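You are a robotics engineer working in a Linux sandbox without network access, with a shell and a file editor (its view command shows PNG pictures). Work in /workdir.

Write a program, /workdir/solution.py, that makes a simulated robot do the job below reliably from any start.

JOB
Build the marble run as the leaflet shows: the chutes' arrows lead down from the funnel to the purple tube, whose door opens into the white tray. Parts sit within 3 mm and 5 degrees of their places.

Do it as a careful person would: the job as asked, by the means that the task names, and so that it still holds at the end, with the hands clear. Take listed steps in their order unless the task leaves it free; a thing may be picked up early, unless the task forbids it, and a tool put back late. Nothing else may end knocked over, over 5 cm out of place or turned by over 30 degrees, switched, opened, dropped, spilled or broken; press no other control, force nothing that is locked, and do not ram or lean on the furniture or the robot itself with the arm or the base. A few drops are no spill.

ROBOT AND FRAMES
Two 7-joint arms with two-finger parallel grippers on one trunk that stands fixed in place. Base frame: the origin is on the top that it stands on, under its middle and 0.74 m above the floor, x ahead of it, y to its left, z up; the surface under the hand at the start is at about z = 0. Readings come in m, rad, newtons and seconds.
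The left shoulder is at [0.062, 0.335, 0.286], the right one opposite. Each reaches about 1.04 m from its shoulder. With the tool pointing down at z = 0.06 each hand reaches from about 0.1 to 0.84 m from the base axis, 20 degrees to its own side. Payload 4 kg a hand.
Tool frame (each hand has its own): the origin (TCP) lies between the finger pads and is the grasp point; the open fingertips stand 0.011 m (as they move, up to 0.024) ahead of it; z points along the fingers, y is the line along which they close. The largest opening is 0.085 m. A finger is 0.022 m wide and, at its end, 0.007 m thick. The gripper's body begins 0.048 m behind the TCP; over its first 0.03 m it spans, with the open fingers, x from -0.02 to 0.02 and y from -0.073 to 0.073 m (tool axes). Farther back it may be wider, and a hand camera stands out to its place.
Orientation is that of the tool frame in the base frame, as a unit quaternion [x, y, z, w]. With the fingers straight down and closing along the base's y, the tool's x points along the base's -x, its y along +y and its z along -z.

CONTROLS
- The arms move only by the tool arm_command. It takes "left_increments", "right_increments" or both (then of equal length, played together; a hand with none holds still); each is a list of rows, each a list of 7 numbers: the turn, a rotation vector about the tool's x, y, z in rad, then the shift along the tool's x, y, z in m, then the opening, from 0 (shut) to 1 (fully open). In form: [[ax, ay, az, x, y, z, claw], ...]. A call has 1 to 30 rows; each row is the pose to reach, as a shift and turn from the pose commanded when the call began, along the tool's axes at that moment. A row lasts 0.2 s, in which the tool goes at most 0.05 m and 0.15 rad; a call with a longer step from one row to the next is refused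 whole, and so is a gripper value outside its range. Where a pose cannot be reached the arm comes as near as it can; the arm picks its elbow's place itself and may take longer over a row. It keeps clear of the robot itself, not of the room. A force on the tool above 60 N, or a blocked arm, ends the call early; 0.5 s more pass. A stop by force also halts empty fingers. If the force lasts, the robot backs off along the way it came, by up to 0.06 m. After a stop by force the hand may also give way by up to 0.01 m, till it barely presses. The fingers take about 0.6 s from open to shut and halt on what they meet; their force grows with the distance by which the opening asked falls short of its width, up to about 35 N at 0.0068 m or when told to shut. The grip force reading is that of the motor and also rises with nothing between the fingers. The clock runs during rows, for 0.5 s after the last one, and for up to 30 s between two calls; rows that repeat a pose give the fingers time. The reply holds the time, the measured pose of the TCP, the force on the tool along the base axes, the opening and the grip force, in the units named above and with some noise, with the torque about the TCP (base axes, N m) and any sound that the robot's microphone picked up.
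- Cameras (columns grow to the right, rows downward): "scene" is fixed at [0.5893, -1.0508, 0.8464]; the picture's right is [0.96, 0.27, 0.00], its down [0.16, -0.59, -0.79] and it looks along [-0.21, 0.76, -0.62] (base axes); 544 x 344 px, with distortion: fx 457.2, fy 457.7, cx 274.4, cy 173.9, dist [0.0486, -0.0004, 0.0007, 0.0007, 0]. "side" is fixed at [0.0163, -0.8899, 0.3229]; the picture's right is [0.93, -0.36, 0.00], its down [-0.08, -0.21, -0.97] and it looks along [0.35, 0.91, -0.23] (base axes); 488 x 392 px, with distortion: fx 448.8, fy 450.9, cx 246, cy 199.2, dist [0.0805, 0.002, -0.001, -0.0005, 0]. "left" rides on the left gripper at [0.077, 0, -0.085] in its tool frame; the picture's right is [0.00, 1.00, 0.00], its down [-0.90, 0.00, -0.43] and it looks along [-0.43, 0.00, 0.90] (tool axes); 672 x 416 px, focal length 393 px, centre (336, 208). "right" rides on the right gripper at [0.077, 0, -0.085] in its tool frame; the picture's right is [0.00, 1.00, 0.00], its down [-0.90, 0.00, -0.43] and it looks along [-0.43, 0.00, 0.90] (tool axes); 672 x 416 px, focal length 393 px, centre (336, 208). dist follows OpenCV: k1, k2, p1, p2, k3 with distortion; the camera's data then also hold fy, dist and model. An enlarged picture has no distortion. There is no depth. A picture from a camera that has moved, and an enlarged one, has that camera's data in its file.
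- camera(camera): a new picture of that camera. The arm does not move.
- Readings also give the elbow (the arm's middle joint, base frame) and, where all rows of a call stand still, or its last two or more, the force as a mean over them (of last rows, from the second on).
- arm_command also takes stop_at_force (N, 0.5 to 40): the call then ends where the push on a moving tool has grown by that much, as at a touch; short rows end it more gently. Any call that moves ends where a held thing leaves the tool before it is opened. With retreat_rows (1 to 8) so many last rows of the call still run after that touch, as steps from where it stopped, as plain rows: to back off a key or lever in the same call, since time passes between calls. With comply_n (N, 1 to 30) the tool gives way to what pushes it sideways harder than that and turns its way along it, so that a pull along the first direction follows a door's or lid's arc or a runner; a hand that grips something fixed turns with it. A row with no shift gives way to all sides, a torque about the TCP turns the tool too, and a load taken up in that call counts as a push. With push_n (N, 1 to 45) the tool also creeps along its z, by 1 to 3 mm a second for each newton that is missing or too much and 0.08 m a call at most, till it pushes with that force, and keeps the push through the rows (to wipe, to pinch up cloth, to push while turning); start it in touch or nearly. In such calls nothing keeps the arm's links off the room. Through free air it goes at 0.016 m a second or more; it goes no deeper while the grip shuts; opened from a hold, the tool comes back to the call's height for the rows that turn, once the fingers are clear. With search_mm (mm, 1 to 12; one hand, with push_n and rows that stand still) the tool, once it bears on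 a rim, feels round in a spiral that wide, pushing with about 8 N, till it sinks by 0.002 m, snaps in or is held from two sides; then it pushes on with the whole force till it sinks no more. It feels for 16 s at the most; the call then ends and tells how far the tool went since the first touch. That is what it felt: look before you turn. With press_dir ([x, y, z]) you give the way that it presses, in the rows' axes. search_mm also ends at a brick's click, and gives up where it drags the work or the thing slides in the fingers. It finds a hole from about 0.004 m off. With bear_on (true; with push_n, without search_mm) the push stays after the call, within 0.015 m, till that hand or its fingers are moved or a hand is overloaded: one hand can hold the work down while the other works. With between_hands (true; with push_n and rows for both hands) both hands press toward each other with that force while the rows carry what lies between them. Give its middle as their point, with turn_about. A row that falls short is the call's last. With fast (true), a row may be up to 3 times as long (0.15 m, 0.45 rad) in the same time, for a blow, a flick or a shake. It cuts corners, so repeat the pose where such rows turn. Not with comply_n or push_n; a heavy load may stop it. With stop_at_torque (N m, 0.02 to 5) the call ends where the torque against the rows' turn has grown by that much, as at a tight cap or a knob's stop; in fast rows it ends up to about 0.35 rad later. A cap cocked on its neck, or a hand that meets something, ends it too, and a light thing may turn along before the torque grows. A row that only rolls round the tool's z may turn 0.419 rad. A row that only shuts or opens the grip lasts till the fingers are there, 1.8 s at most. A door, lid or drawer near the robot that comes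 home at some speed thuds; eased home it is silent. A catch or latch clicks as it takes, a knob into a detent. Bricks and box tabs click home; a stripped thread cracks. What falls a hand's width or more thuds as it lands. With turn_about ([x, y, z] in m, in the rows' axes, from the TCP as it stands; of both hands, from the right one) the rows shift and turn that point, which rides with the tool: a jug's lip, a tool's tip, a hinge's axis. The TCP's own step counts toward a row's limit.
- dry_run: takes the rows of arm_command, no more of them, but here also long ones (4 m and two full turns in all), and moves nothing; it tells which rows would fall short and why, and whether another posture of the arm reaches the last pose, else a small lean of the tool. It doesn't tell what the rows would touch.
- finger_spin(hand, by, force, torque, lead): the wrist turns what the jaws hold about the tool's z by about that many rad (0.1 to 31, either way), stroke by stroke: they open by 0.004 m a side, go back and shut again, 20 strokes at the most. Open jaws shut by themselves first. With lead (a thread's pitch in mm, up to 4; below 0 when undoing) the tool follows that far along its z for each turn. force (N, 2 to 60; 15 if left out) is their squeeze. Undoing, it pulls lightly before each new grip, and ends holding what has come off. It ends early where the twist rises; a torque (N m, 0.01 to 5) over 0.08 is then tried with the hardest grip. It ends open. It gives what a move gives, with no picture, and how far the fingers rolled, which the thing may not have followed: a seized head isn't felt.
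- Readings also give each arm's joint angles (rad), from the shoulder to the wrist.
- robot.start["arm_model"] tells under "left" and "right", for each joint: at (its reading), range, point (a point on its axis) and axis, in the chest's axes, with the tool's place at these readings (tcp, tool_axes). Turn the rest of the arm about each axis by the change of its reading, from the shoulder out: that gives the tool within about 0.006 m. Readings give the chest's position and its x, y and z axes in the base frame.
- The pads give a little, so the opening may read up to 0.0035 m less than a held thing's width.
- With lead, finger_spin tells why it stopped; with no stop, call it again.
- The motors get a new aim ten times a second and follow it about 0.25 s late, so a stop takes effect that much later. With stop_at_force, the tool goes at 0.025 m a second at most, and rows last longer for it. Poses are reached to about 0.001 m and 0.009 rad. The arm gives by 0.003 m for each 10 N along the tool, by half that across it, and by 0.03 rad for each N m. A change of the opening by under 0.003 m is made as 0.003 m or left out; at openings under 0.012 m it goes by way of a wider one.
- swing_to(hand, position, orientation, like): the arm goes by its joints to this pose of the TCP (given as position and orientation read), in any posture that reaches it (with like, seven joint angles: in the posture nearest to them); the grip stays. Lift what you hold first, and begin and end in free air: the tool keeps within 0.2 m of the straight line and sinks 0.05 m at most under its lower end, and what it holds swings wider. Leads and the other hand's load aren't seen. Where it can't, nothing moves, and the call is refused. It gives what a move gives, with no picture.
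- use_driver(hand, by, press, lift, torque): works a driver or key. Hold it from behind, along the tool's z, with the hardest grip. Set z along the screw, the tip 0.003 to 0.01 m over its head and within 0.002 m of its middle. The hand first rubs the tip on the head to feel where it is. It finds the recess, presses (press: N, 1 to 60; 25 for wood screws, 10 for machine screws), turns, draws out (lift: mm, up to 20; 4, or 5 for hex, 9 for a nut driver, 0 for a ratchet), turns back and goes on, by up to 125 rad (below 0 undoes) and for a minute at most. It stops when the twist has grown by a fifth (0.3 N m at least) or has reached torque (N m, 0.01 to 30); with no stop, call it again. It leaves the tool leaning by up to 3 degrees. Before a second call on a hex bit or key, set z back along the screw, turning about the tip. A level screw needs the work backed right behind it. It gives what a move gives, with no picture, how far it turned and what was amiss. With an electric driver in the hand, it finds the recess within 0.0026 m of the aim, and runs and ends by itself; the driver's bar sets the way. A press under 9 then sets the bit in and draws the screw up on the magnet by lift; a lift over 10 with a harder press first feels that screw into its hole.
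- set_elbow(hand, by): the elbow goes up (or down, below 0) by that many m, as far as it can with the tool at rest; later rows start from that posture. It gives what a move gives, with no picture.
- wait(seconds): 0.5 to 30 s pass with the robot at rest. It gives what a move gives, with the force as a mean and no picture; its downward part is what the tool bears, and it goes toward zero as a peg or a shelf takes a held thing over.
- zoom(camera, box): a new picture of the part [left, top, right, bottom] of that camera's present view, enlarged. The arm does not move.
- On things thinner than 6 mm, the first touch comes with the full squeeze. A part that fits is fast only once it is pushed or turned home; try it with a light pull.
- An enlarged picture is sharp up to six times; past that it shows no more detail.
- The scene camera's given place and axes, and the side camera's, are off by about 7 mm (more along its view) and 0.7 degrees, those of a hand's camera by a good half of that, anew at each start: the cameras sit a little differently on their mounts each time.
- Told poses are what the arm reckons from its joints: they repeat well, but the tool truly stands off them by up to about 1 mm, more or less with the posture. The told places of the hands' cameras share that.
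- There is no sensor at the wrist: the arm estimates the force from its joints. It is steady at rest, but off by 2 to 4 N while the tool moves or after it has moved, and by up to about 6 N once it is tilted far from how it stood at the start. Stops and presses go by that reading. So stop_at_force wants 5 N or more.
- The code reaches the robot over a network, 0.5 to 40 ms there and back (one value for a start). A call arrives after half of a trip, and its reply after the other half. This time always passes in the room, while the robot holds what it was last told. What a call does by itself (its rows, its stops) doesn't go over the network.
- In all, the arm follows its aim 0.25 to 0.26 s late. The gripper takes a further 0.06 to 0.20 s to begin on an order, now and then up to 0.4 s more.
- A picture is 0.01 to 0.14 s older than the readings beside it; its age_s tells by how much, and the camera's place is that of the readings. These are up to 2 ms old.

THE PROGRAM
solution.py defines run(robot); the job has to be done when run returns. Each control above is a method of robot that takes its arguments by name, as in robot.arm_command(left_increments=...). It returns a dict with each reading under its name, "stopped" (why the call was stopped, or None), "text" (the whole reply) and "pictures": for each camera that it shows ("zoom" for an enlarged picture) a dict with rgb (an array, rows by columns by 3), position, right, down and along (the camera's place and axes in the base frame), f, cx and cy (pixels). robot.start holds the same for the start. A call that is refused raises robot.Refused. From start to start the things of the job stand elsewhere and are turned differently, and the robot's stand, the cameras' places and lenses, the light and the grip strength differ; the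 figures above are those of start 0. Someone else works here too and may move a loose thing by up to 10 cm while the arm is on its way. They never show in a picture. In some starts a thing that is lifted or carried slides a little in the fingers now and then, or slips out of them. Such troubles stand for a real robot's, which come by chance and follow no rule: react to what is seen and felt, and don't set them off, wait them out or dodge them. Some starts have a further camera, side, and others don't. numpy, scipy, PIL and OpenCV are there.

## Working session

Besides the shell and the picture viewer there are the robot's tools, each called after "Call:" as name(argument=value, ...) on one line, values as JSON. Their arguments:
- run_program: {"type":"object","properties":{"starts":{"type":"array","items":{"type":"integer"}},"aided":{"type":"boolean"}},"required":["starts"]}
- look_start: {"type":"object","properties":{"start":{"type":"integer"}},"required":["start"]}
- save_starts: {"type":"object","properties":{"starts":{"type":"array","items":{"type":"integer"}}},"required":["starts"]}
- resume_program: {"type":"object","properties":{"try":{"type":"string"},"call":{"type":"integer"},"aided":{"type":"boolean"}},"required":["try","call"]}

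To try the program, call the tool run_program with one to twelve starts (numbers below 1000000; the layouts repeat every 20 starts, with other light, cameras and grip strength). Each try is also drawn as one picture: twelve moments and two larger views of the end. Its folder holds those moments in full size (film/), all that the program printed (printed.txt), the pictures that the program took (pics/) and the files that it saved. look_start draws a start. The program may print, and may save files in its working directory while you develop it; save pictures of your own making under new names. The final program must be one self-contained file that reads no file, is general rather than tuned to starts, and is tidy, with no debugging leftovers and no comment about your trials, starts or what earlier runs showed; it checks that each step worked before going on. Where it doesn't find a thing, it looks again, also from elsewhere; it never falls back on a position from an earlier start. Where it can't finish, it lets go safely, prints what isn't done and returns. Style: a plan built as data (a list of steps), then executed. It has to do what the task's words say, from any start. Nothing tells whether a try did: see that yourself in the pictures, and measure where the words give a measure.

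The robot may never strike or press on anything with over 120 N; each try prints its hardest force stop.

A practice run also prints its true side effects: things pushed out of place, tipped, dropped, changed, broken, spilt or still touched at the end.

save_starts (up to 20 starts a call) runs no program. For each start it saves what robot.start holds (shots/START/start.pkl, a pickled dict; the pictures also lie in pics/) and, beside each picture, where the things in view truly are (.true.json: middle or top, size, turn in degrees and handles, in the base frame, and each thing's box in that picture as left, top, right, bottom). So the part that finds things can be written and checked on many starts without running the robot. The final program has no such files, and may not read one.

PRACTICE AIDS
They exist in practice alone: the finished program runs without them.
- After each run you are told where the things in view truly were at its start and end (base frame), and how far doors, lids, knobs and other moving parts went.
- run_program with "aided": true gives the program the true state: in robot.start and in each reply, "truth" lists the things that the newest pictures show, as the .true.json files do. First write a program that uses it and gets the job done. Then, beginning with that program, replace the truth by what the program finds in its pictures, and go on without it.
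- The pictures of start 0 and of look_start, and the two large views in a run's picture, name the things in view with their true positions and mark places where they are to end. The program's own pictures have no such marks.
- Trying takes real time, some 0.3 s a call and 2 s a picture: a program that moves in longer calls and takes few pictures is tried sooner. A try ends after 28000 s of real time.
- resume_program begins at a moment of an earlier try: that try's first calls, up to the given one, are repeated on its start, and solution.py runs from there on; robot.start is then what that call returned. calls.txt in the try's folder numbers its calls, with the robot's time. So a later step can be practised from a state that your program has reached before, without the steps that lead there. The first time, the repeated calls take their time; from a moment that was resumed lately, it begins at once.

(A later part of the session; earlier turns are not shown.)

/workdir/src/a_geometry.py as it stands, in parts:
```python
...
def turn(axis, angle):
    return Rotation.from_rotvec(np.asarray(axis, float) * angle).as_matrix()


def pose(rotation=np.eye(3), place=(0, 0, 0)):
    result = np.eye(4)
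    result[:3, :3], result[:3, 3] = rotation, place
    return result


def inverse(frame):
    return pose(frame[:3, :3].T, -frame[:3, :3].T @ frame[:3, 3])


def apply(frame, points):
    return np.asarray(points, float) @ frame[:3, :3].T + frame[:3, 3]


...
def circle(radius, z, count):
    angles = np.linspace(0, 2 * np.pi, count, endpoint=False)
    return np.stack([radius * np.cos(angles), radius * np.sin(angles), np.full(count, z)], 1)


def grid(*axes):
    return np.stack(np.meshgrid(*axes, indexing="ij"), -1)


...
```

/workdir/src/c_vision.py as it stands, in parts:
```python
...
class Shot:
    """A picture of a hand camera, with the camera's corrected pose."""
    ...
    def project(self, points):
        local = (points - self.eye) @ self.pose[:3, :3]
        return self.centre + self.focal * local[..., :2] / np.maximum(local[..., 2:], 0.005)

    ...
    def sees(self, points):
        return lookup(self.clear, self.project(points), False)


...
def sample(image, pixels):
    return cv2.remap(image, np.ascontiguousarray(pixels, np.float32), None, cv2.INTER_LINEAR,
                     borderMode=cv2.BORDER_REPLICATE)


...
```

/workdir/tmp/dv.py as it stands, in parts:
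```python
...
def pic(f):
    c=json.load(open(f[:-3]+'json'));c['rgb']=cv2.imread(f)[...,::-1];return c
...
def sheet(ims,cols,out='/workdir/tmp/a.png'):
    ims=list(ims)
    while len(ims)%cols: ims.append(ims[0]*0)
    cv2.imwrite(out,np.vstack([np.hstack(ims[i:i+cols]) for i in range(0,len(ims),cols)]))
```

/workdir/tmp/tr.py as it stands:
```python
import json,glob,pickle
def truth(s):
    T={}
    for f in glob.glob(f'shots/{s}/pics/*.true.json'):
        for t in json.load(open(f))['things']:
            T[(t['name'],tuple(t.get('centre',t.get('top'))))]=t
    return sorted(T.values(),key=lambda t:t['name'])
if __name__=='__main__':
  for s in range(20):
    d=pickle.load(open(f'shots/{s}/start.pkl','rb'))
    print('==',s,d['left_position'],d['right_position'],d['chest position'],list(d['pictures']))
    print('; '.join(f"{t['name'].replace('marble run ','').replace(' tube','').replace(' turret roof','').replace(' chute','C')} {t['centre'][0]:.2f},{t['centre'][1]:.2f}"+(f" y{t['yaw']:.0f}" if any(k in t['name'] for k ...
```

```bash
cd /workdir; cat src/c_vision.py; cat tmp/dv.py tmp/cal.py tmp/cal2.py
```

```text
# ---------------------------------------------------------------------------- pictures

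CAMERA = pose(np.column_stack([Y, turn(Y, -0.4445) @ -X, turn(Y, -0.4445) @ Z]), (0.0768, 0, -0.0848))
TABLE_TINT = np.array([0.83, 1.0, 0.86], np.float32)
# Ranges of hue in degrees and of saturation, after the picture is balanced on the table.
COLOURS = {
    "yellow": [(39, 60, 0.58, 1), (32, 60, 0.78, 1)],
    "orange": [(12, 29, 0.68, 1), (12, 23, 0.4, 1)],
    "red": [(352, 371, 0.4, 1)],
    "pink": [(312, 351, 0.22, 0.72)],
    "purple": [(245, 295, 0.18, 1)],
    "blue": [(200, 240, 0.35, 1)],
    "teal": [(157, 196, 0.45, 1)],
    "green": [(115, 152, 0.36, 1)],
    "wooden": [(24, 42, 0.3, 0.68)],
    "table": [(65, 175, 0.07, 0.32)],
}


def gripper_boxes(opening):
    """The fingers, their links, the gripper's body and what is mounted on it, in tool axes."""
    half = opening / 2
    tip = 0.0245 - 0.0135 * (opening / 0.085) ** 3
    finger = [((-0.011, half, tip - 0.038), (0.011, half + 0.0075, tip)),
              ((-0.008, half, tip - 0.040), (0.008, half + 0.015, tip - 0.007)),
              ((-0.014, half, tip - 0.062), (0.014, half + 0.032, tip - 0.040)),
              ((-0.020, 0.0, -0.085), (0.020, max(half + 0.032, 0.064), tip - 0.058))]
    boxes = [np.array(box) for box in finger]
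    boxes += [np.sort(box * (1, -1, 1), 0) for box in boxes]
    return boxes + [np.array(box) for box in (((-0.038, -0.062, -0.15), (0.038, 0.062, -0.078)),
                                              ((0.03, -0.025, -0.135), (0.105, 0.025, -0.07)),
                                              ((-0.075, -0.025, -0.145), (-0.03, 0.025, -0.095)),
                                              ((-0.046, -0.046, -0.31), (0.075, 0.046, -0.14)))]


class Shot:
    """A picture of a hand camera, with the camera's corrected pose."""

    def __init__(self, picture, mount=np.eye(4), gains=1.0, opening=0.085):
        axes = Rotation.from_matrix(np.column_stack([picture[k] for k in ("right", "down", "along")]))
        self.told = pose(axes.as_matrix(), picture["position"])
        self.focal = float(picture["f"])
        self.centre = np.array([picture["cx"], picture["cy"]]) - 0.5
        self.rgb = cv2.GaussianBlur(picture["rgb"].astype(np.float32) * np.float32(gains), (0, 0), 0.8)
        self.size = self.rgb.shape[:2]
        self.hsv = cv2.cvtColor(self.rgb, cv2.COLOR_RGB2HSV)
        self.opening, self.masks = opening, {}
        self.remount(mount)

    def remount(self, mount):
        self.pose = self.told @ mount
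        self.eye = self.pose[:3, 3]
        self.tool = self.told @ inverse(CAMERA)
        fingers = [grid(*(box + [[-0.002], [0.002]]).T).reshape(-1, 3) for box in gripper_boxes(self.opening)[:7]]
        self.clear = ~self.fill([apply(self.tool, f) for f in fingers[:3] + fingers[4:]])

    def project(self, points):
        local = (points - self.eye) @ self.pose[:3, :3]
        return self.centre + self.focal * local[..., :2] / np.maximum(local[..., 2:], 0.005)

    def rays(self, pixels):
        flat = (np.asarray(pixels, float) - self.centre) / self.focal
        return unit(np.concatenate([flat, np.ones_like(flat[..., :1])], -1)) @ self.pose[:3, :3].T

    def on_level(self, pixels, z):
        rays = self.rays(pixels)
        return self.eye + rays * (z - self.eye[2]) / np.minimum(rays[..., 2:], -0.01)

    def scale(self, point):
        """Pixels per metre at that point."""
        return self.focal / max((point - self.eye) @ self.pose[:3, 2], 0.02)

    def fill(self, pieces):
        mask = np.zeros(self.size, np.uint8)
        for piece in pieces:
            outline = np.clip(self.project(piece) * 8, -1e5, 1e5).round().astype(np.int32)
            cv2.fillConvexPoly(mask, cv2.convexHull(outline), 1, shift=3)
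        return mask > 0

    def silhouette(self, body):
        pieces = body.shape.pieces
        if body.form == "chute":
            pieces = pieces[:4] + [CHUTE.lines.reshape(-1, 3)]
        return self.fill([apply(body.pose, piece) for piece in pieces])

    def mask(self, colour):
        if colour not in self.masks:
            hue, saturation, value = np.moveaxis(self.hsv, -1, 0)
            found = np.zeros(self.size, bool)
            for h0, h1, s0, s1 in COLOURS[colour]:
                found |= ((hue - h0) % 360 <= h1 - h0) & (saturation >= s0) & (saturation <= s1)
            self.masks[colour] = found & (value > 35 if colour == "table" else saturation * value > 9)
        return self.masks[colour]

    def sees(self, points):
        return lookup(self.clear, self.project(points), False)


def lookup(image, pixels, outside=0):
    column, row = np.moveaxis(np.rint(pixels).astype(int), -1, 0)
    inside = (column >= 0) & (column < image.shape[1]) & (row >= 0) & (row < image.shape[0])
    return np.where(inside, image[row * inside, column * inside], outside)


def sample(image, pixels):
    return cv2.remap(image, np.ascontiguousarray(pixels, np.float32), None, cv2.INTER_LINEAR,
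                     borderMode=cv2.BORDER_REPLICATE)


def disc(radius):
    return cv2.getStructuringElement(cv2.MORPH_ELLIPSE, (2 * int(radius) + 1,) * 2)


# ---------------------------------------------------------------------------- fitting shapes to pictures

Fit = namedtuple("Fit", "body support")


def freedom(shifts=(), turns=()):
    """The ways in which a pose may be off, each as long as it may be off."""
    return np.array([[*v, 0, 0, 0] for v in shifts] + [[0, 0, 0, *v] for v in turns], float)


def visible_edges(shot, body, others):
    points, tangents = body.shape.edges(apply(inverse(body.pose), shot.eye))
    points, tangents = apply(body.pose, points), tangents @ body.pose[:3, :3].T
    keep = shot.sees(points) & ~body.hides(points, shot.eye)
    for other in others:
        keep[keep] = ~other.hides(points[keep], shot.eye, 0.5 * MM)
    points, tangents = points[keep], tangents[keep]
    pixels = shot.project(points)
    along = unit(shot.project(points + tangents * 1e-4) - pixels)
    return points, pixels, along[:, ::-1] * (1, -1)


def flow(shot, points, pivot, ways):
    """How the points move in the picture for each of the ways."""
    motion = ways[:, None, :3] + np.cross(ways[:, None, 3:], points - pivot)
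    return (shot.project(points + 0.01 * motion) - shot.project(points)) * 100


def displaced(body, twist):
    return body.moved(shifted(about(body.middle, turn(twist[3:], 1)), twist[:3]))


def edge_field(shot, colour):
    """Edges of that colour as complex numbers: strength up to 1, and twice the direction."""
    across, down = (cv2.Sobel(shot.rgb, cv2.CV_32F, i, 1 - i) / 8 for i in (1, 0))
    xx, yy, xy = (across * across).sum(2), (down * down).sum(2), (across * down).sum(2)
    field = np.dstack([xx - yy, 2 * xy]) / (xx + yy + (2 + 0.04 * shot.hsv[..., 2]) ** 2)[..., None]
    return field * cv2.dilate(shot.mask(colour).astype(np.uint8), disc(3 if colour != "wooden" else 12))[..., None]


def search(shot, body, ways, others):
    """The pose within the ways whose edges best lie on the picture's, from coarse to fine."""
    points, pixels, normals = visible_edges(shot, body, others)
    if len(points) < 20:
        return body
    field = edge_field(shot, body.colour)
    motion = flow(shot, points, body.middle, ways)
    direction = np.conj((normals @ (1, 1j)) ** 2)
    spans = length(motion).mean(1)
    finest = max(1.0, 0.35 * MM * shot.scale(body.middle))
    blur = max(finest, spans.max() / 8)
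    dice = np.random.default_rng(0)
    trials = np.vstack([np.zeros(len(ways)), dice.uniform(-1, 1, (250 * len(ways), len(ways)))])
    for _ in range(5):
        soft = cv2.GaussianBlur(field, (0, 0), blur) @ np.array([1, 1j], np.complex64)
        scores = (lookup(soft, pixels + np.tensordot(trials, motion, 1)) * direction).real.sum(1)
        best = trials[np.argsort(-scores)[:10]]
        scatter = dice.normal(size=(20 * len(ways), 10, len(ways))) * np.minimum(blur / spans, 0.4)
        trials = np.clip(np.vstack([best, *(best + scatter * 0.8)]), -1.1, 1.1)
        blur = max(finest, blur * 0.55)
    return displaced(body, best[0] @ ways)


def refine(shot, body, ways, others):
    """Least squares on the nearest edges. The support is the share of edges that were found."""
    support = 0.0
    for _ in range(3):
        points, pixels, normals = visible_edges(shot, body, others)
        if len(points) < 20:
            return Fit(body, 0.0)
        slack = max(1.2, 0.4 * MM * shot.scale(body.middle))
        offsets = np.linspace(-2.5, 2.5, 31) * slack
        lines = pixels[:, None] + offsets[:, None] * normals[:, None]
        slope = sum(sign * sample(shot.rgb, lines + (sign * 0.8 * normals + aside * normals[:, ::-1] * (1, -1))[:, None])
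                    for sign in (-1, 1) for aside in (-1.5, 0, 1.5))
        strength = length(slope) / 3 / (4 + 0.06 * lookup(shot.hsv[..., 2], pixels))[:, None]
        before, here, after = strength[:, :-2], strength[:, 1:-1], strength[:, 2:]
        peaks = here * (here >= before) * (here > after)
        at = (np.arange(len(points)), np.argmax(peaks * np.exp(-(offsets[1:-1] / slack) ** 2 / 3), 1))
        bend = np.minimum(before[at] - 2 * here[at] + after[at], -1e-6)
        miss = offsets[1:-1][at[1]] + np.clip((before[at] - after[at]) / bend, -1, 1) * slack / 12
        trust = peaks[at] ** 2 / (peaks[at] ** 2 + 1.5)
        slopes = (flow(shot, points, body.middle, ways) * normals).sum(2).T
        change = np.zeros(len(ways))
        for _ in range(6):
            weights = trust / (1 + ((miss - slopes @ change) / (0.5 * slack)) ** 2) / slack ** 2
            change = np.linalg.solve((slopes.T * weights) @ slopes + 8 * np.eye(len(ways)),
                                     (slopes.T * weights) @ miss)
        body = displaced(body, change @ ways)
        support = np.mean((peaks[at] > 0.55) & (np.abs(miss - slopes @ change) < slack))
    return Fit(body, float(support))


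def fit(shot, body, ways, others=()):
    return refine(shot, search(shot, body, ways, others), ways, others)


import glob,json,sys,time,pickle
sys.path.insert(0,'/workdir/tmp')
for _f in sorted(glob.glob('/workdir/src/[a-y]_*.py')): exec(compile(open(_f).read(),_f,'exec'))
from tr import truth
np.set_printoptions(precision=2,suppress=True,linewidth=170)
def pic(f):
    c=json.load(open(f[:-3]+'json'));c['rgb']=cv2.imread(f)[...,::-1];return c
KIND={'marble run base':'wooden base','purple exit tube':'purple tube','pink turret roof':'pink roof'}
def tbodies(s):
    out=[]
    for t in truth(s%20):
        k=KIND.get(t['name'],t['name'])
        if k.split()[-1] in SHAPES: out.append(Body(k,pose(turn(Z,np.radians(t['yaw'])),[*t['centre'][:2],0])))
    return out
def draw(shot,bodies,others=(),up=2,crop=True,size=400):
    im=cv2.resize(np.clip(shot.rgb[...,::-1]*1.3,0,255).astype(np.uint8),None,fx=up,fy=up,interpolation=cv2.INTER_CUBIC);al=[]
    for b in bodies:
        _,px,_=visible_edges(shot,b,others);al.append(px)
        for p in (px+.5)*up-.5: cv2.circle(im,tuple((p*8).round().astype(int)),6,(255,255,255) if b.form!='base' else (0,0,255),-1,cv2.LINE_AA,3)
    if crop and al and len(np.vstack(al)):
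        px=np.vstack(al)*up;c=(px.min(0)+px.max(0))/2;h=int((px.max(0)-px.min(0)).max()*1.15)+10
        im=cv2.getRectSubPix(im,(h,h),tuple(map(float,c)))
    if crop: im=cv2.resize(im,(size,size),interpolation=cv2.INTER_AREA)
    return im
def sheet(ims,cols,out='/workdir/tmp/a.png'):
    ims=list(ims)
    while len(ims)%cols: ims.append(ims[0]*0)
    cv2.imwrite(out,np.vstack([np.hstack(ims[i:i+cols]) for i in range(0,len(ims),cols)]))
from dv import *
SHAPES['socket']=Shape(outer=BASE.outer/MM,inner=BASE.inner/MM,rims=BASE.rims/MM)
ims=[];ALL=[]
for s in range(10):
    zs=sorted(glob.glob(f'runs/006_start{s}/pics/*zoom.png'))
    b=[b for b in tbodies(s) if b.form=='base'][0]
    for h,fs in(('L',zs[:5]),('R',zs[5:])):
        obs=[];sup=[]
        for f in fs:
            sh=Shot(pic(f));t=time.time()
            r=fit(sh,b,freedom([X*.014,Y*.014,Z*.008],[Z*.05]));sup.append(r.support)
            for k,a in enumerate(BASE.axes):
                so=Body('wooden socket',r.body.pose@pose(place=a))
                if sh.sees(apply(so.pose,circle(.02,.026,20))).mean()<.8: continue
                q=fit(sh,so,freedom([X*.002,Y*.002]))
                obs.append((sh.told,sh.focal,sh.centre,k,sh.project(apply(q.body.pose,Z*.026))))
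                if s in(0,4) and h=='L' and k==0: ims.append(draw(sh,[q.body],up=4,size=330))
        ALL.append((s,h,b.pose,obs,sup))
pickle.dump(ALL,open('tmp/cal.pkl','wb'));sheet(ims,5);print(time.time()-t)
from dv import *
for s,h,B,obs,sup in pickle.load(open('tmp/cal.pkl','rb')):
    def res(x):
        M=pose(turn(x[3:6],1),x[:3]);Bp=B@pose(turn(Z,x[8]),[x[6],x[7],x[9]]);out=[]
        for told,f,c,k,px in obs:
            l=apply(inverse(told@M),apply(Bp,BASE.axes[k]*(1+x[10])+Z*.026));out+=list((l[:2]-(px-c)/f*l[2])/MM)
        return np.r_[out,x[9]*PZ,x[10]*PS]
    PZ,PS=1e6,1e6
    r=least_squares(res,np.zeros(11));x=r.x
    PZ,PS=1e6,0
    r2=least_squares(res,np.zeros(11))
    print(s,h,len(obs),'mount',x[:6]*1e3,'base',x[6:9]*1e3,'rms %.3f max %.2f'%(np.sqrt(np.mean(r.fun**2)),abs(r.fun).max()),'scale %.4f rms %.3f'%(r2.x[10],np.sqrt(np.mean(r2.fun**2))),'sup %.2f'%min(sup))
```

```bash
cd /workdir; cat dev/lib0.py; cat tmp/tr.py; cat solution.py | head -150; nproc; free -g
```

```text
import numpy as np, pickle, cv2
from scipy.spatial.transform import Rotation as Rot
R0=np.diag([-1.,1,-1])
def Rz(a): return Rot.from_rotvec([0,0,a]).as_matrix()
def Ry(a): return Rot.from_rotvec([0,a,0]).as_matrix()
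def ori(yaw=0,pitch=0): return Rz(yaw)@Ry(-pitch)@R0
class Arm:
    def __init__(s,robot,h):
        s.r=robot;s.h=h;s.upd(robot.start);s.p=s.mp.copy();s.R=s.mR.copy();s.claw=min(1,s.w/0.085)
    def upd(s,o):
        s.o=o;s.mp=np.array(o[s.h+'_position']);s.mR=Rot.from_quat(o[s.h+'_orientation']).as_matrix();s.w=o[s.h+'_gripper_width'];s.f=np.array(o[s.h+'_force'])
    def go(s,p=None,R=None,claw=None,step=0.04,hold=0,**kw):
        p=s.p if p is None else np.array(p,float);R=s.R if R is None else R
        if claw is not None:s.claw=claw
        d=s.R.T@(p-s.p);rv=Rot.from_matrix(s.R.T@R).as_rotvec()
        n=int(max(1,np.ceil(np.linalg.norm(d)/step),np.ceil(np.linalg.norm(rv)/0.14)))
        if n+hold>30:
            s.go(s.p+(p-s.p)/2,s.R@Rot.from_rotvec(rv/2).as_matrix(),step=step,**kw)
            return s.go(p,R,step=step,hold=hold,**kw)
        rows=[[*map(float,rv*k/n),*map(float,d*k/n),float(s.claw)] for k in list(range(1,n+1))+[n]*hold]
        o=s.r.arm_command(**{s.h+'_increments':rows},**kw);s.upd(o)
        print(s.h,'go',p.round(4),'err',((s.mp-p)*1e3).round(1),'rerr',Rot.from_matrix(s.mR@R.T).as_rotvec().round(4),'f',s.f,'w',s.w,'t',o['clock'],o['stopped'],list(o['pictures']),o[s.h+'_joint angles'])
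        if o['stopped']: s.p=s.mp.copy();s.R=s.mR.copy()
        else: s.p=p;s.R=R
        return o
    def view(s,target,dist,yaw=0,pitch=0):
        R=ori(yaw,pitch);al=R@np.array([-.43,0,.903]);c=np.array(target)-al*dist
        s.go(c-R@np.array([.077,0,-.085]),R)
def proj(c,P):
    d=np.array(P)-c['position'];z=d@c['along']
    return np.stack([c['cx']+c['f']*(d@c['right'])/z,c['cy']+c['f']*(d@c['down'])/z],-1)
L1,L2,L3=0.4208,0.3143,0.3095
def ik(h,p,R):
    sg=1 if h=='left' else -1
    W=np.array(p)-L3*R[:,2]-[0.06,0.33*sg,0.2856]
    hd=np.arctan2(W[1],W[0]);r=np.hypot(W[0],W[1]);d=np.linalg.norm(W)
    q4=np.arccos(np.clip((d*d-L1*L1-L2*L2)/(2*L1*L2),-1,1))
    q2=np.arctan2(r,W[2])-np.arctan2(L2*np.sin(q4),L1+L2*np.cos(q4))
    M=(Rz(hd)@Ry(q2+q4)).T@R@np.diag([-1,-1,1.])
    q5,q6,q7=Rot.from_matrix(M).as_euler('ZYZ')
    return np.array([-sg*hd,q2,0,q4,sg*q5,q6,sg*q7])
def swing(s,p,R):
    p=np.array(p,float);q=ik(s.h,p,R)
    try: o=s.r.swing_to(hand=s.h,position=p.tolist(),orientation=Rot.from_matrix(R).as_quat().tolist(),like=q.tolist())
    except s.r.Refused as e:
        print('REFUSED',e,q.round(2));return
    s.upd(o);s.p=p;s.R=R
    print(s.h,'swing',p.round(4),'err',((s.mp-p)*1e3).round(1),'rerr',Rot.from_matrix(s.mR@R.T).as_rotvec().round(4),'f',s.f,'t',o['clock'],o['stopped'],q.round(2),o[s.h+'_joint angles'])
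    return o
def zoomat(robot,A,P,half):
    R=A.mR;c={'position':A.mp+R@[.077,0,-.085],'right':R[:,1],'down':R@[-.903,0,-.43],'along':R@[-.43,0,.903],'f':393.4,'cx':336,'cy':208}
    u,v=proj(c,P);h=half*393/((np.array(P)-c['position'])@c['along']);h=min(max(h,56),335)
    u=np.clip(u,h,672-h);v=np.clip(v,h*.619,416-h*.619)
    return robot.zoom(camera=A.h,box=[int(u-h),int(v-h*.619),int(u+h),int(v+h*.619)])
import json,glob,pickle
def truth(s):
    T={}
    for f in glob.glob(f'shots/{s}/pics/*.true.json'):
        for t in json.load(open(f))['things']:
            T[(t['name'],tuple(t.get('centre',t.get('top'))))]=t
    return sorted(T.values(),key=lambda t:t['name'])
if __name__=='__main__':
  for s in range(20):
    d=pickle.load(open(f'shots/{s}/start.pkl','rb'))
    print('==',s,d['left_position'],d['right_position'],d['chest position'],list(d['pictures']))
    print('; '.join(f"{t['name'].replace('marble run ','').replace(' tube','').replace(' turret roof','').replace(' chute','C')} {t['centre'][0]:.2f},{t['centre'][1]:.2f}"+(f" y{t['yaw']:.0f}" if any(k in t['name'] for k in ('base','leaflet','chute')) else '')+(f" T{t['tilt']}" if t['tilt'] else '') for t in truth(s)))
import numpy as np, pickle, cv2
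from scipy.spatial.transform import Rotation as Rot
R0=np.diag([-1.,1,-1])
def Rz(a): return Rot.from_rotvec([0,0,a]).as_matrix()
def Ry(a): return Rot.from_rotvec([0,a,0]).as_matrix()
def ori(yaw=0,pitch=0): return Rz(yaw)@Ry(-pitch)@R0
class Arm:
    def __init__(s,robot,h):
        s.r=robot;s.h=h;s.upd(robot.start);s.p=s.mp.copy();s.R=s.mR.copy();s.claw=min(1,s.w/0.085)
    def upd(s,o):
        s.o=o;s.mp=np.array(o[s.h+'_position']);s.mR=Rot.from_quat(o[s.h+'_orientation']).as_matrix();s.w=o[s.h+'_gripper_width'];s.f=np.array(o[s.h+'_force'])
    def go(s,p=None,R=None,claw=None,step=0.04,hold=0,**kw):
        p=s.p if p is None else np.array(p,float);R=s.R if R is None else R
        if claw is not None:s.claw=claw
        d=s.R.T@(p-s.p);rv=Rot.from_matrix(s.R.T@R).as_rotvec()
        n=int(max(1,np.ceil(np.linalg.norm(d)/step),np.ceil(np.linalg.norm(rv)/0.14)))
        if n+hold>30:
            s.go(s.p+(p-s.p)/2,s.R@Rot.from_rotvec(rv/2).as_matrix(),step=step,**kw)
            return s.go(p,R,step=step,hold=hold,**kw)
        rows=[[*map(float,rv*k/n),*map(float,d*k/n),float(s.claw)] for k in list(range(1,n+1))+[n]*hold]
        o=s.r.arm_command(**{s.h+'_increments':rows},**kw);s.upd(o)
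        print(s.h,'go',p.round(4),'err',((s.mp-p)*1e3).round(1),'rerr',Rot.from_matrix(s.mR@R.T).as_rotvec().round(4),'f',s.f,'w',s.w,'t',o['clock'],o['stopped'],list(o['pictures']),o[s.h+'_joint angles'])
        if o['stopped']: s.p=s.mp.copy();s.R=s.mR.copy()
        else: s.p=p;s.R=R
        return o
    def view(s,target,dist,yaw=0,pitch=0):
        R=ori(yaw,pitch);al=R@np.array([-.43,0,.903]);c=np.array(target)-al*dist
        s.go(c-R@np.array([.077,0,-.085]),R)
def proj(c,P):
    d=np.array(P)-c['position'];z=d@c['along']
    return np.stack([c['cx']+c['f']*(d@c['right'])/z,c['cy']+c['f']*(d@c['down'])/z],-1)
L1,L2,L3=0.4208,0.3143,0.3095
def ik(h,p,R):
    sg=1 if h=='left' else -1
    W=np.array(p)-L3*R[:,2]-[0.06,0.33*sg,0.2856]
    hd=np.arctan2(W[1],W[0]);r=np.hypot(W[0],W[1]);d=np.linalg.norm(W)
    q4=np.arccos(np.clip((d*d-L1*L1-L2*L2)/(2*L1*L2),-1,1))
    q2=np.arctan2(r,W[2])-np.arctan2(L2*np.sin(q4),L1+L2*np.cos(q4))
    M=(Rz(hd)@Ry(q2+q4)).T@R@np.diag([-1,-1,1.])
    q5,q6,q7=Rot.from_matrix(M).as_euler('ZYZ')
    return np.array([-sg*hd,q2,0,q4,sg*q5,q6,sg*q7])
def swing(s,p,R):
    p=np.array(p,float);q=ik(s.h,p,R)
    try: o=s.r.swing_to(hand=s.h,position=p.tolist(),orientation=Rot.from_matrix(R).as_quat().tolist(),like=q.tolist())
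    except s.r.Refused as e:
        print('REFUSED',e,q.round(2));return
    s.upd(o);s.p=p;s.R=R
    print(s.h,'swing',p.round(4),'err',((s.mp-p)*1e3).round(1),'rerr',Rot.from_matrix(s.mR@R.T).as_rotvec().round(4),'f',s.f,'t',o['clock'],o['stopped'],q.round(2),o[s.h+'_joint angles'])
    return o
def zoomat(robot,A,P,half):
    R=A.mR;c={'position':A.mp+R@[.077,0,-.085],'right':R[:,1],'down':R@[-.903,0,-.43],'along':R@[-.43,0,.903],'f':393.4,'cx':336,'cy':208}
    u,v=proj(c,P);h=half*393/((np.array(P)-c['position'])@c['along']);h=min(max(h,56),335)
    u=np.clip(u,h,672-h);v=np.clip(v,h*.619,416-h*.619)
    return robot.zoom(camera=A.h,box=[int(u-h),int(v-h*.619),int(u+h),int(v+h*.619)])
def campose(target,dist,yaw,pitch):
    R=ori(yaw,pitch);al=R@np.array([-.43,0,.903]);c=np.array(target)-al*dist
    return c-R@np.array([.077,0,-.085]),R
def run(robot):
    T={}
    for t in robot.start['truth']: T.setdefault(t['name'],[]).append(t)
    L=Arm(robot,'left');A=Arm(robot,'right')
    b=T['marble run base'][0];Rb=Rz(np.radians(b['yaw']));cb=np.array(b['centre'])
    for a,sg in((L,1),(A,-1)):
        a.go([min(a.p[0],0.44),a.p[1],0.40])
    for a,sg in((L,1),(A,-1)):
        swing(a,[0.44,sg*0.26,0.40],ori(np.pi,-0.2))
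    S=[cb+Rb@v for v in ([0.055,0.07,.011],[-0.055,0.07,.011],[0,-0.025,.011])];m=np.mean(S,0)
    for a,sg in((L,1),(A,-1)):
        robot.camera(camera=a.h)
        swing(a,[0.42,sg*0.04,0.40],ori(np.pi,-0.3));robot.camera(camera=a.h)
        swing(a,[0.34,sg*0.15,0.36],ori(np.pi,0.1));robot.camera(camera=a.h)
        hd=np.arctan2(m[1]-sg*.33,m[0]-.06)
        for d,yaw in ((.21,-2.4),(.21,-.8),(.36,0),(.21,.8),(.21,2.4)):
            p,R=campose(m,d,hd+np.pi+yaw,0)
            swing(a,p-R[:,0]*0.02,R);robot.wait(seconds=0.5)
            zoomat(robot,a,m,0.125)
        if sg<0:
            swing(a,*campose([cb[0]+0.29,cb[1]+0.04,0.12],0.42,0,0.35));robot.camera(camera=a.h)
        swing(a,[0.44,sg*0.26,0.40],ori(np.pi,-0.2))
2
               total        used        free      shared  buff/cache   available
Mem:               3           0           3           0           0           3
Swap:              0           0           0
```

```bash
cd /workdir; time python3 tmp/cal.py; python3 tmp/cal2.py
```

```text
0.21082353591918945
0 L 14 mount [ 4.19 -0.79 -5.74  3.61 -8.55  6.6 ] base [-0.23  0.36 -6.69] rms 0.155 max 0.47 scale -0.0058 rms 0.148 sup 0.54
0 R 14 mount [ 1.63 -3.38  0.01  4.43  3.21 -7.91] base [ 0.05 -0.45 14.57] rms 0.103 max 0.22 scale -0.0014 rms 0.103 sup 0.50
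1 L 11 mount [ 0.27  2.66  7.6  -0.84  1.82 -1.11] base [ 0.33 -0.23 -2.17] rms 0.117 max 0.31 scale -0.0011 rms 0.117 sup 0.44
1 R 13 mount [-1.53 -4.51  1.56 -0.31 -2.92 -3.85] base [0.17 1.24 9.63] rms 0.154 max 0.43 scale -0.0017 rms 0.153 sup 0.54
2 L 14 mount [  19.27   -0.     -2.42   -3.56 -139.96  272.  ] base [ -11.14    1.55 -292.21] rms 0.111 max 0.22 scale -0.1720 rms 0.106 sup 0.50
2 R 13 mount [-2.75  1.6   1.16 -3.43 -8.02 10.37] base [-0.22 -0.32 10.94] rms 0.111 max 0.24 scale -0.0041 rms 0.106 sup 0.47
3 L 13 mount [ 7.1   0.4  -3.34 -2.58  1.75  5.8 ] base [ -0.11   0.56 -11.5 ] rms 0.112 max 0.26 scale 0.0044 rms 0.106 sup 0.46
3 R 14 mount [ 1.7   0.26 -6.2   3.27 -5.11  9.54] base [  1.49  -0.19 -10.91] rms 0.182 max 0.36 scale 0.0029 rms 0.180 sup 0.44
4 L 14 mount [-6.69 -4.51 -2.94  1.06 -6.95  4.84] base [-0.38  0.04 -9.37] rms 0.110 max 0.30 scale 0.0001 rms 0.110 sup 0.53
4 R 12 mount [ 1.05 -1.43  0.28 -3.74 -1.66  4.25] base [ 0.35  0.28 -8.14] rms 0.160 max 0.31 scale 0.0022 rms 0.160 sup 0.48
5 L 13 mount [-1.23 -2.75  5.13 -0.35 -2.94 -3.32] base [-0.51  0.7  -6.68] rms 0.132 max 0.24 scale -0.0030 rms 0.129 sup 0.46
5 R 13 mount [ 0.24 -0.04 -5.83 -4.65  5.19 -6.49] base [0.71 1.03 0.99] rms 0.140 max 0.30 scale 0.0073 rms 0.127 sup 0.43
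6 L 12 mount [  0.68   0.76  -1.16  -2.2   -1.15 -16.53] base [ 0.74  0.   16.35] rms 0.128 max 0.27 scale -0.0036 rms 0.125 sup 0.51
6 R 14 mount [ 0.2  -3.52  0.53  2.07 -3.82  5.17] base [ 0.19  0.22 -1.68] rms 0.144 max 0.29 scale -0.0026 rms 0.142 sup 0.55
7 L 12 mount [  2.47   1.78  -2.79  -3.7    0.72 -11.88] base [ 0.72  0.47 17.97] rms 0.124 max 0.22 scale -0.0115 rms 0.103 sup 0.42
7 R 13 mount [-4.24 -1.49  1.94 -4.44 -3.04 -1.76] base [0.18 0.3  1.87] rms 0.147 max 0.45 scale -0.0026 rms 0.146 sup 0.44
8 L 13 mount [ 3.34 -3.09 -1.41 -1.19  5.68  1.37] base [-0.54 -0.07  6.91] rms 0.141 max 0.35 scale -0.0069 rms 0.129 sup 0.48
8 R 14 mount [-0.18 -2.19 -4.49 -1.95 -7.11  4.86] base [-1.96  0.08 -9.08] rms 0.139 max 0.34 scale -0.0023 rms 0.137 sup 0.47
9 L 13 mount [ 2.53 -1.44 -1.05 -2.73  1.24 -6.59] base [ 0.35 -0.32 13.63] rms 0.119 max 0.31 scale 0.0052 rms 0.111 sup 0.43
9 R 12 mount [ 2.63  0.9   4.89  3.98 -5.93  5.68] base [-0.84  0.48 -3.41] rms 0.169 max 0.37 scale 0.0066 rms 0.164 sup 0.46
real	0m23.400s
user	0m35.719s
sys	0m0.821s
```

View /workdir/tmp/a.png

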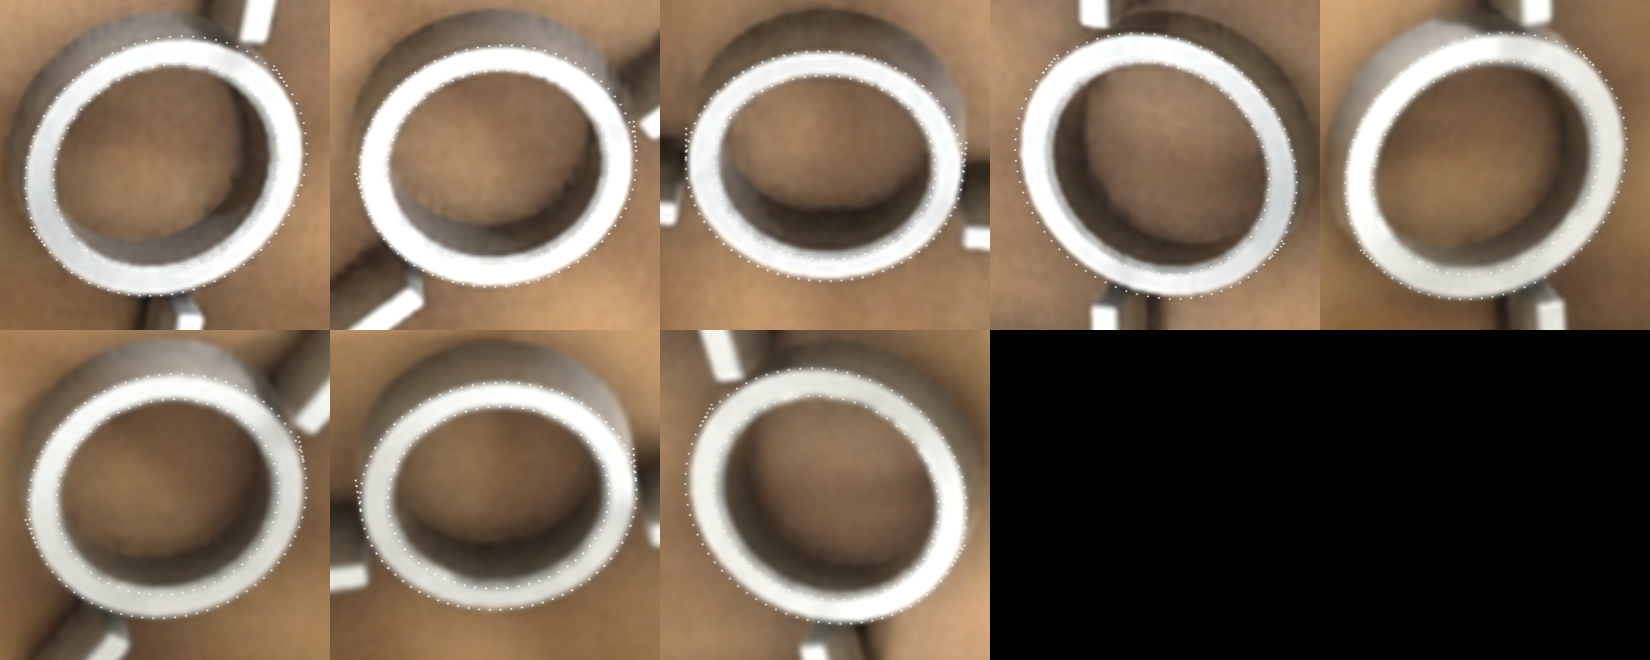

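```bash
cd /workdir; cat > tmp/cal3.py <<'E'
from dv import *
import matplotlib; matplotlib.use('Agg'); import matplotlib.pyplot as plt
ims=[];prof=[]
for s,h,B,obs,sup in pickle.load(open('tmp/cal.pkl','rb')):
    if (s,h)==(2,'L'):continue
    def res(x):
        M=pose(turn(x[3:6],1),x[:3]);Bp=B@pose(turn(Z,x[8]),[x[6],x[7],0]);out=[]
        for told,f,c,k,px in obs:
            l=apply(inverse(told@M),apply(Bp,BASE.axes[k]+Z*.026));out+=list((l[:2]-(px-c)/f*l[2])/MM)
        return np.array(out)
    x=least_squares(res,np.zeros(9)).x
    M=pose(turn(x[3:6],1),x[:3]);Bp=B@pose(turn(Z,x[8]),[x[6],x[7],0])
    zs=sorted(glob.glob(f'runs/006_start{s}/pics/*zoom.png'));fs=zs[:5] if h=='L' else zs[5:]
    for f in fs:
        sh=Shot(pic(f),M)
        for a in BASE.axes:
            rs=np.arange(13,22,.05)*MM;P=np.array([apply(Bp,circle(r,.026,90)+a) for r in rs])
            if sh.sees(P).all(): prof.append(sample(sh.rgb,sh.project(P))[...,2].mean(1))
        if (s,h)==(4,'L') and f in fs[1:4]:
            for z in (.016,.030):
                G=grid(np.arange(-110,110,.4)*MM,np.arange(-110,110,.4)*MM,[z])[:,:,0].transpose(1,0,2)[::-1]
                im=np.clip(sample(sh.rgb,sh.project(apply(Bp,G)))[...,::-1]*1.2,0,255).astype(np.uint8).copy()
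                for k in range(-100,101,20):
                    for l in range(-100,101,20): cv2.circle(im,(int((k+110)/.4),int((110-l)/.4)-1),1,(0,0,255),-1)
                ims.append(im)
sheet(ims[0::2]+ims[1::2],3)
p=np.mean(prof,0);d=np.gradient(p);print([(round(r/MM,2),round(v,1)) for r,v in zip(rs,d)][::3])
E
python3 tmp/cal3.py
```

```text
Traceback (most recent call last):
  File "/workdir/tmp/cal3.py", line 2, in <module>
    import matplotlib; matplotlib.use('Agg'); import matplotlib.pyplot as plt
    ^^^^^^^^^^^^^^^^^
ModuleNotFoundError: No module named 'matplotlib'
```

View /workdir/tmp/a.png

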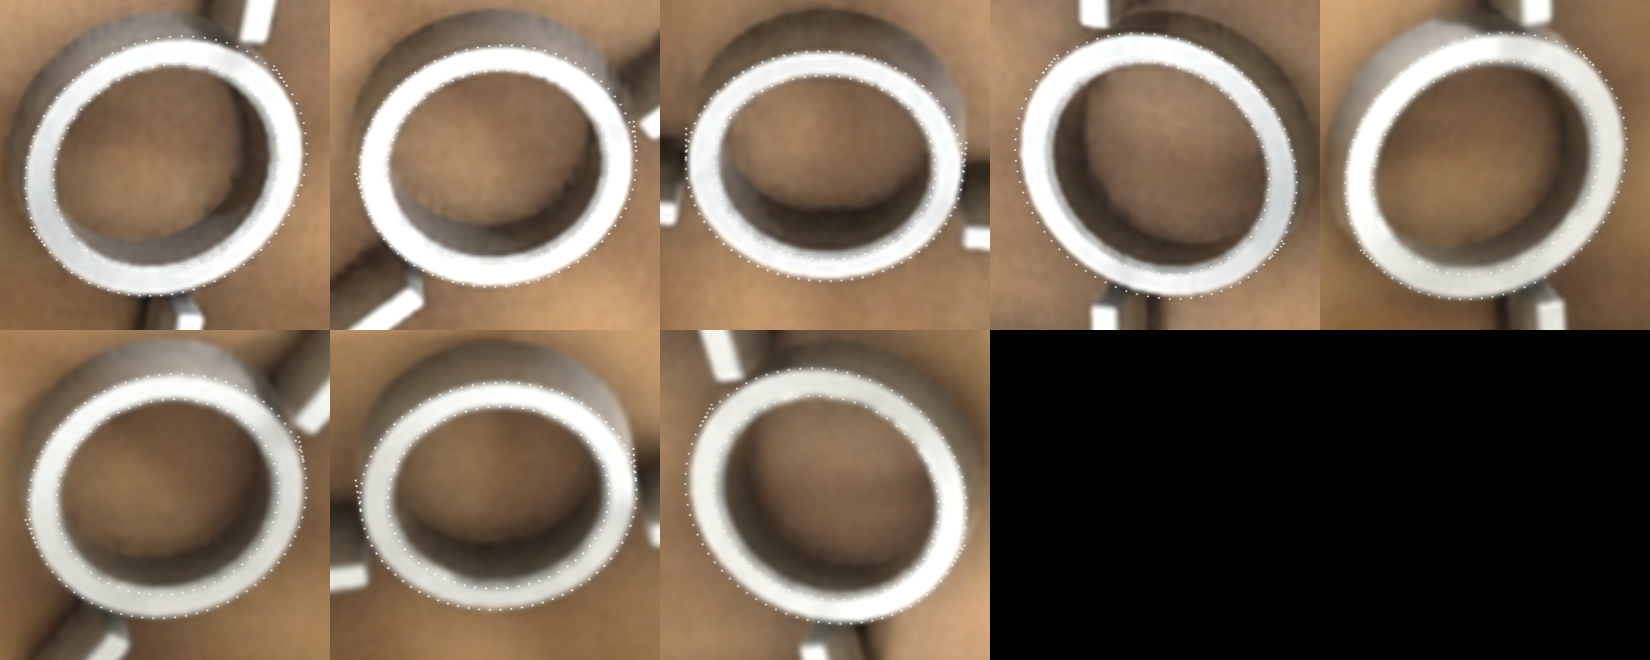

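```bash
cd /workdir; sed -i '/matplotlib/d' tmp/cal3.py; sed -i 's/(round(r\/MM,2),round(v,1))/"%.2f:%.1f"%(r\/MM,v)/' tmp/cal3.py; python3 tmp/cal3.py
```

```text
['13.00:0.2', '13.15:0.3', '13.30:0.4', '13.45:0.5', '13.60:0.7', '13.75:1.0', '13.90:1.3', '14.05:1.7', '14.20:2.1', '14.35:2.4', '14.50:2.7', '14.65:3.0', '14.80:3.2', '14.95:3.3', '15.10:3.4', '15.25:3.5', '15.40:3.4', '15.55:3.1', '15.70:2.6', '15.85:2.0', '16.00:1.4', '16.15:0.9', '16.30:0.5', '16.45:0.2', '16.60:0.1', '16.75:0.0', '16.90:-0.0', '17.05:-0.0', '17.20:-0.0', '17.35:0.0', '17.50:-0.0', '17.65:-0.0', '17.80:-0.1', '17.95:-0.3', '18.10:-0.6', '18.25:-1.0', '18.40:-1.8', '18.55:-2.7', '18.70:-3.6', '18.85:-4.4', '19.00:-4.8', '19.15:-4.7', '19.30:-4.2', '19.45:-3.3', '19.60:-2.4', '19.75:-1.6', '19.90:-1.0', '20.05:-0.6', '20.20:-0.3', '20.35:-0.2', '20.50:-0.2', '20.65:-0.1', '20.80:-0.1', '20.95:-0.1', '21.10:-0.1', '21.25:-0.1', '21.40:-0.1', '21.55:-0.1', '21.70:-0.1', '21.85:-0.1']
```

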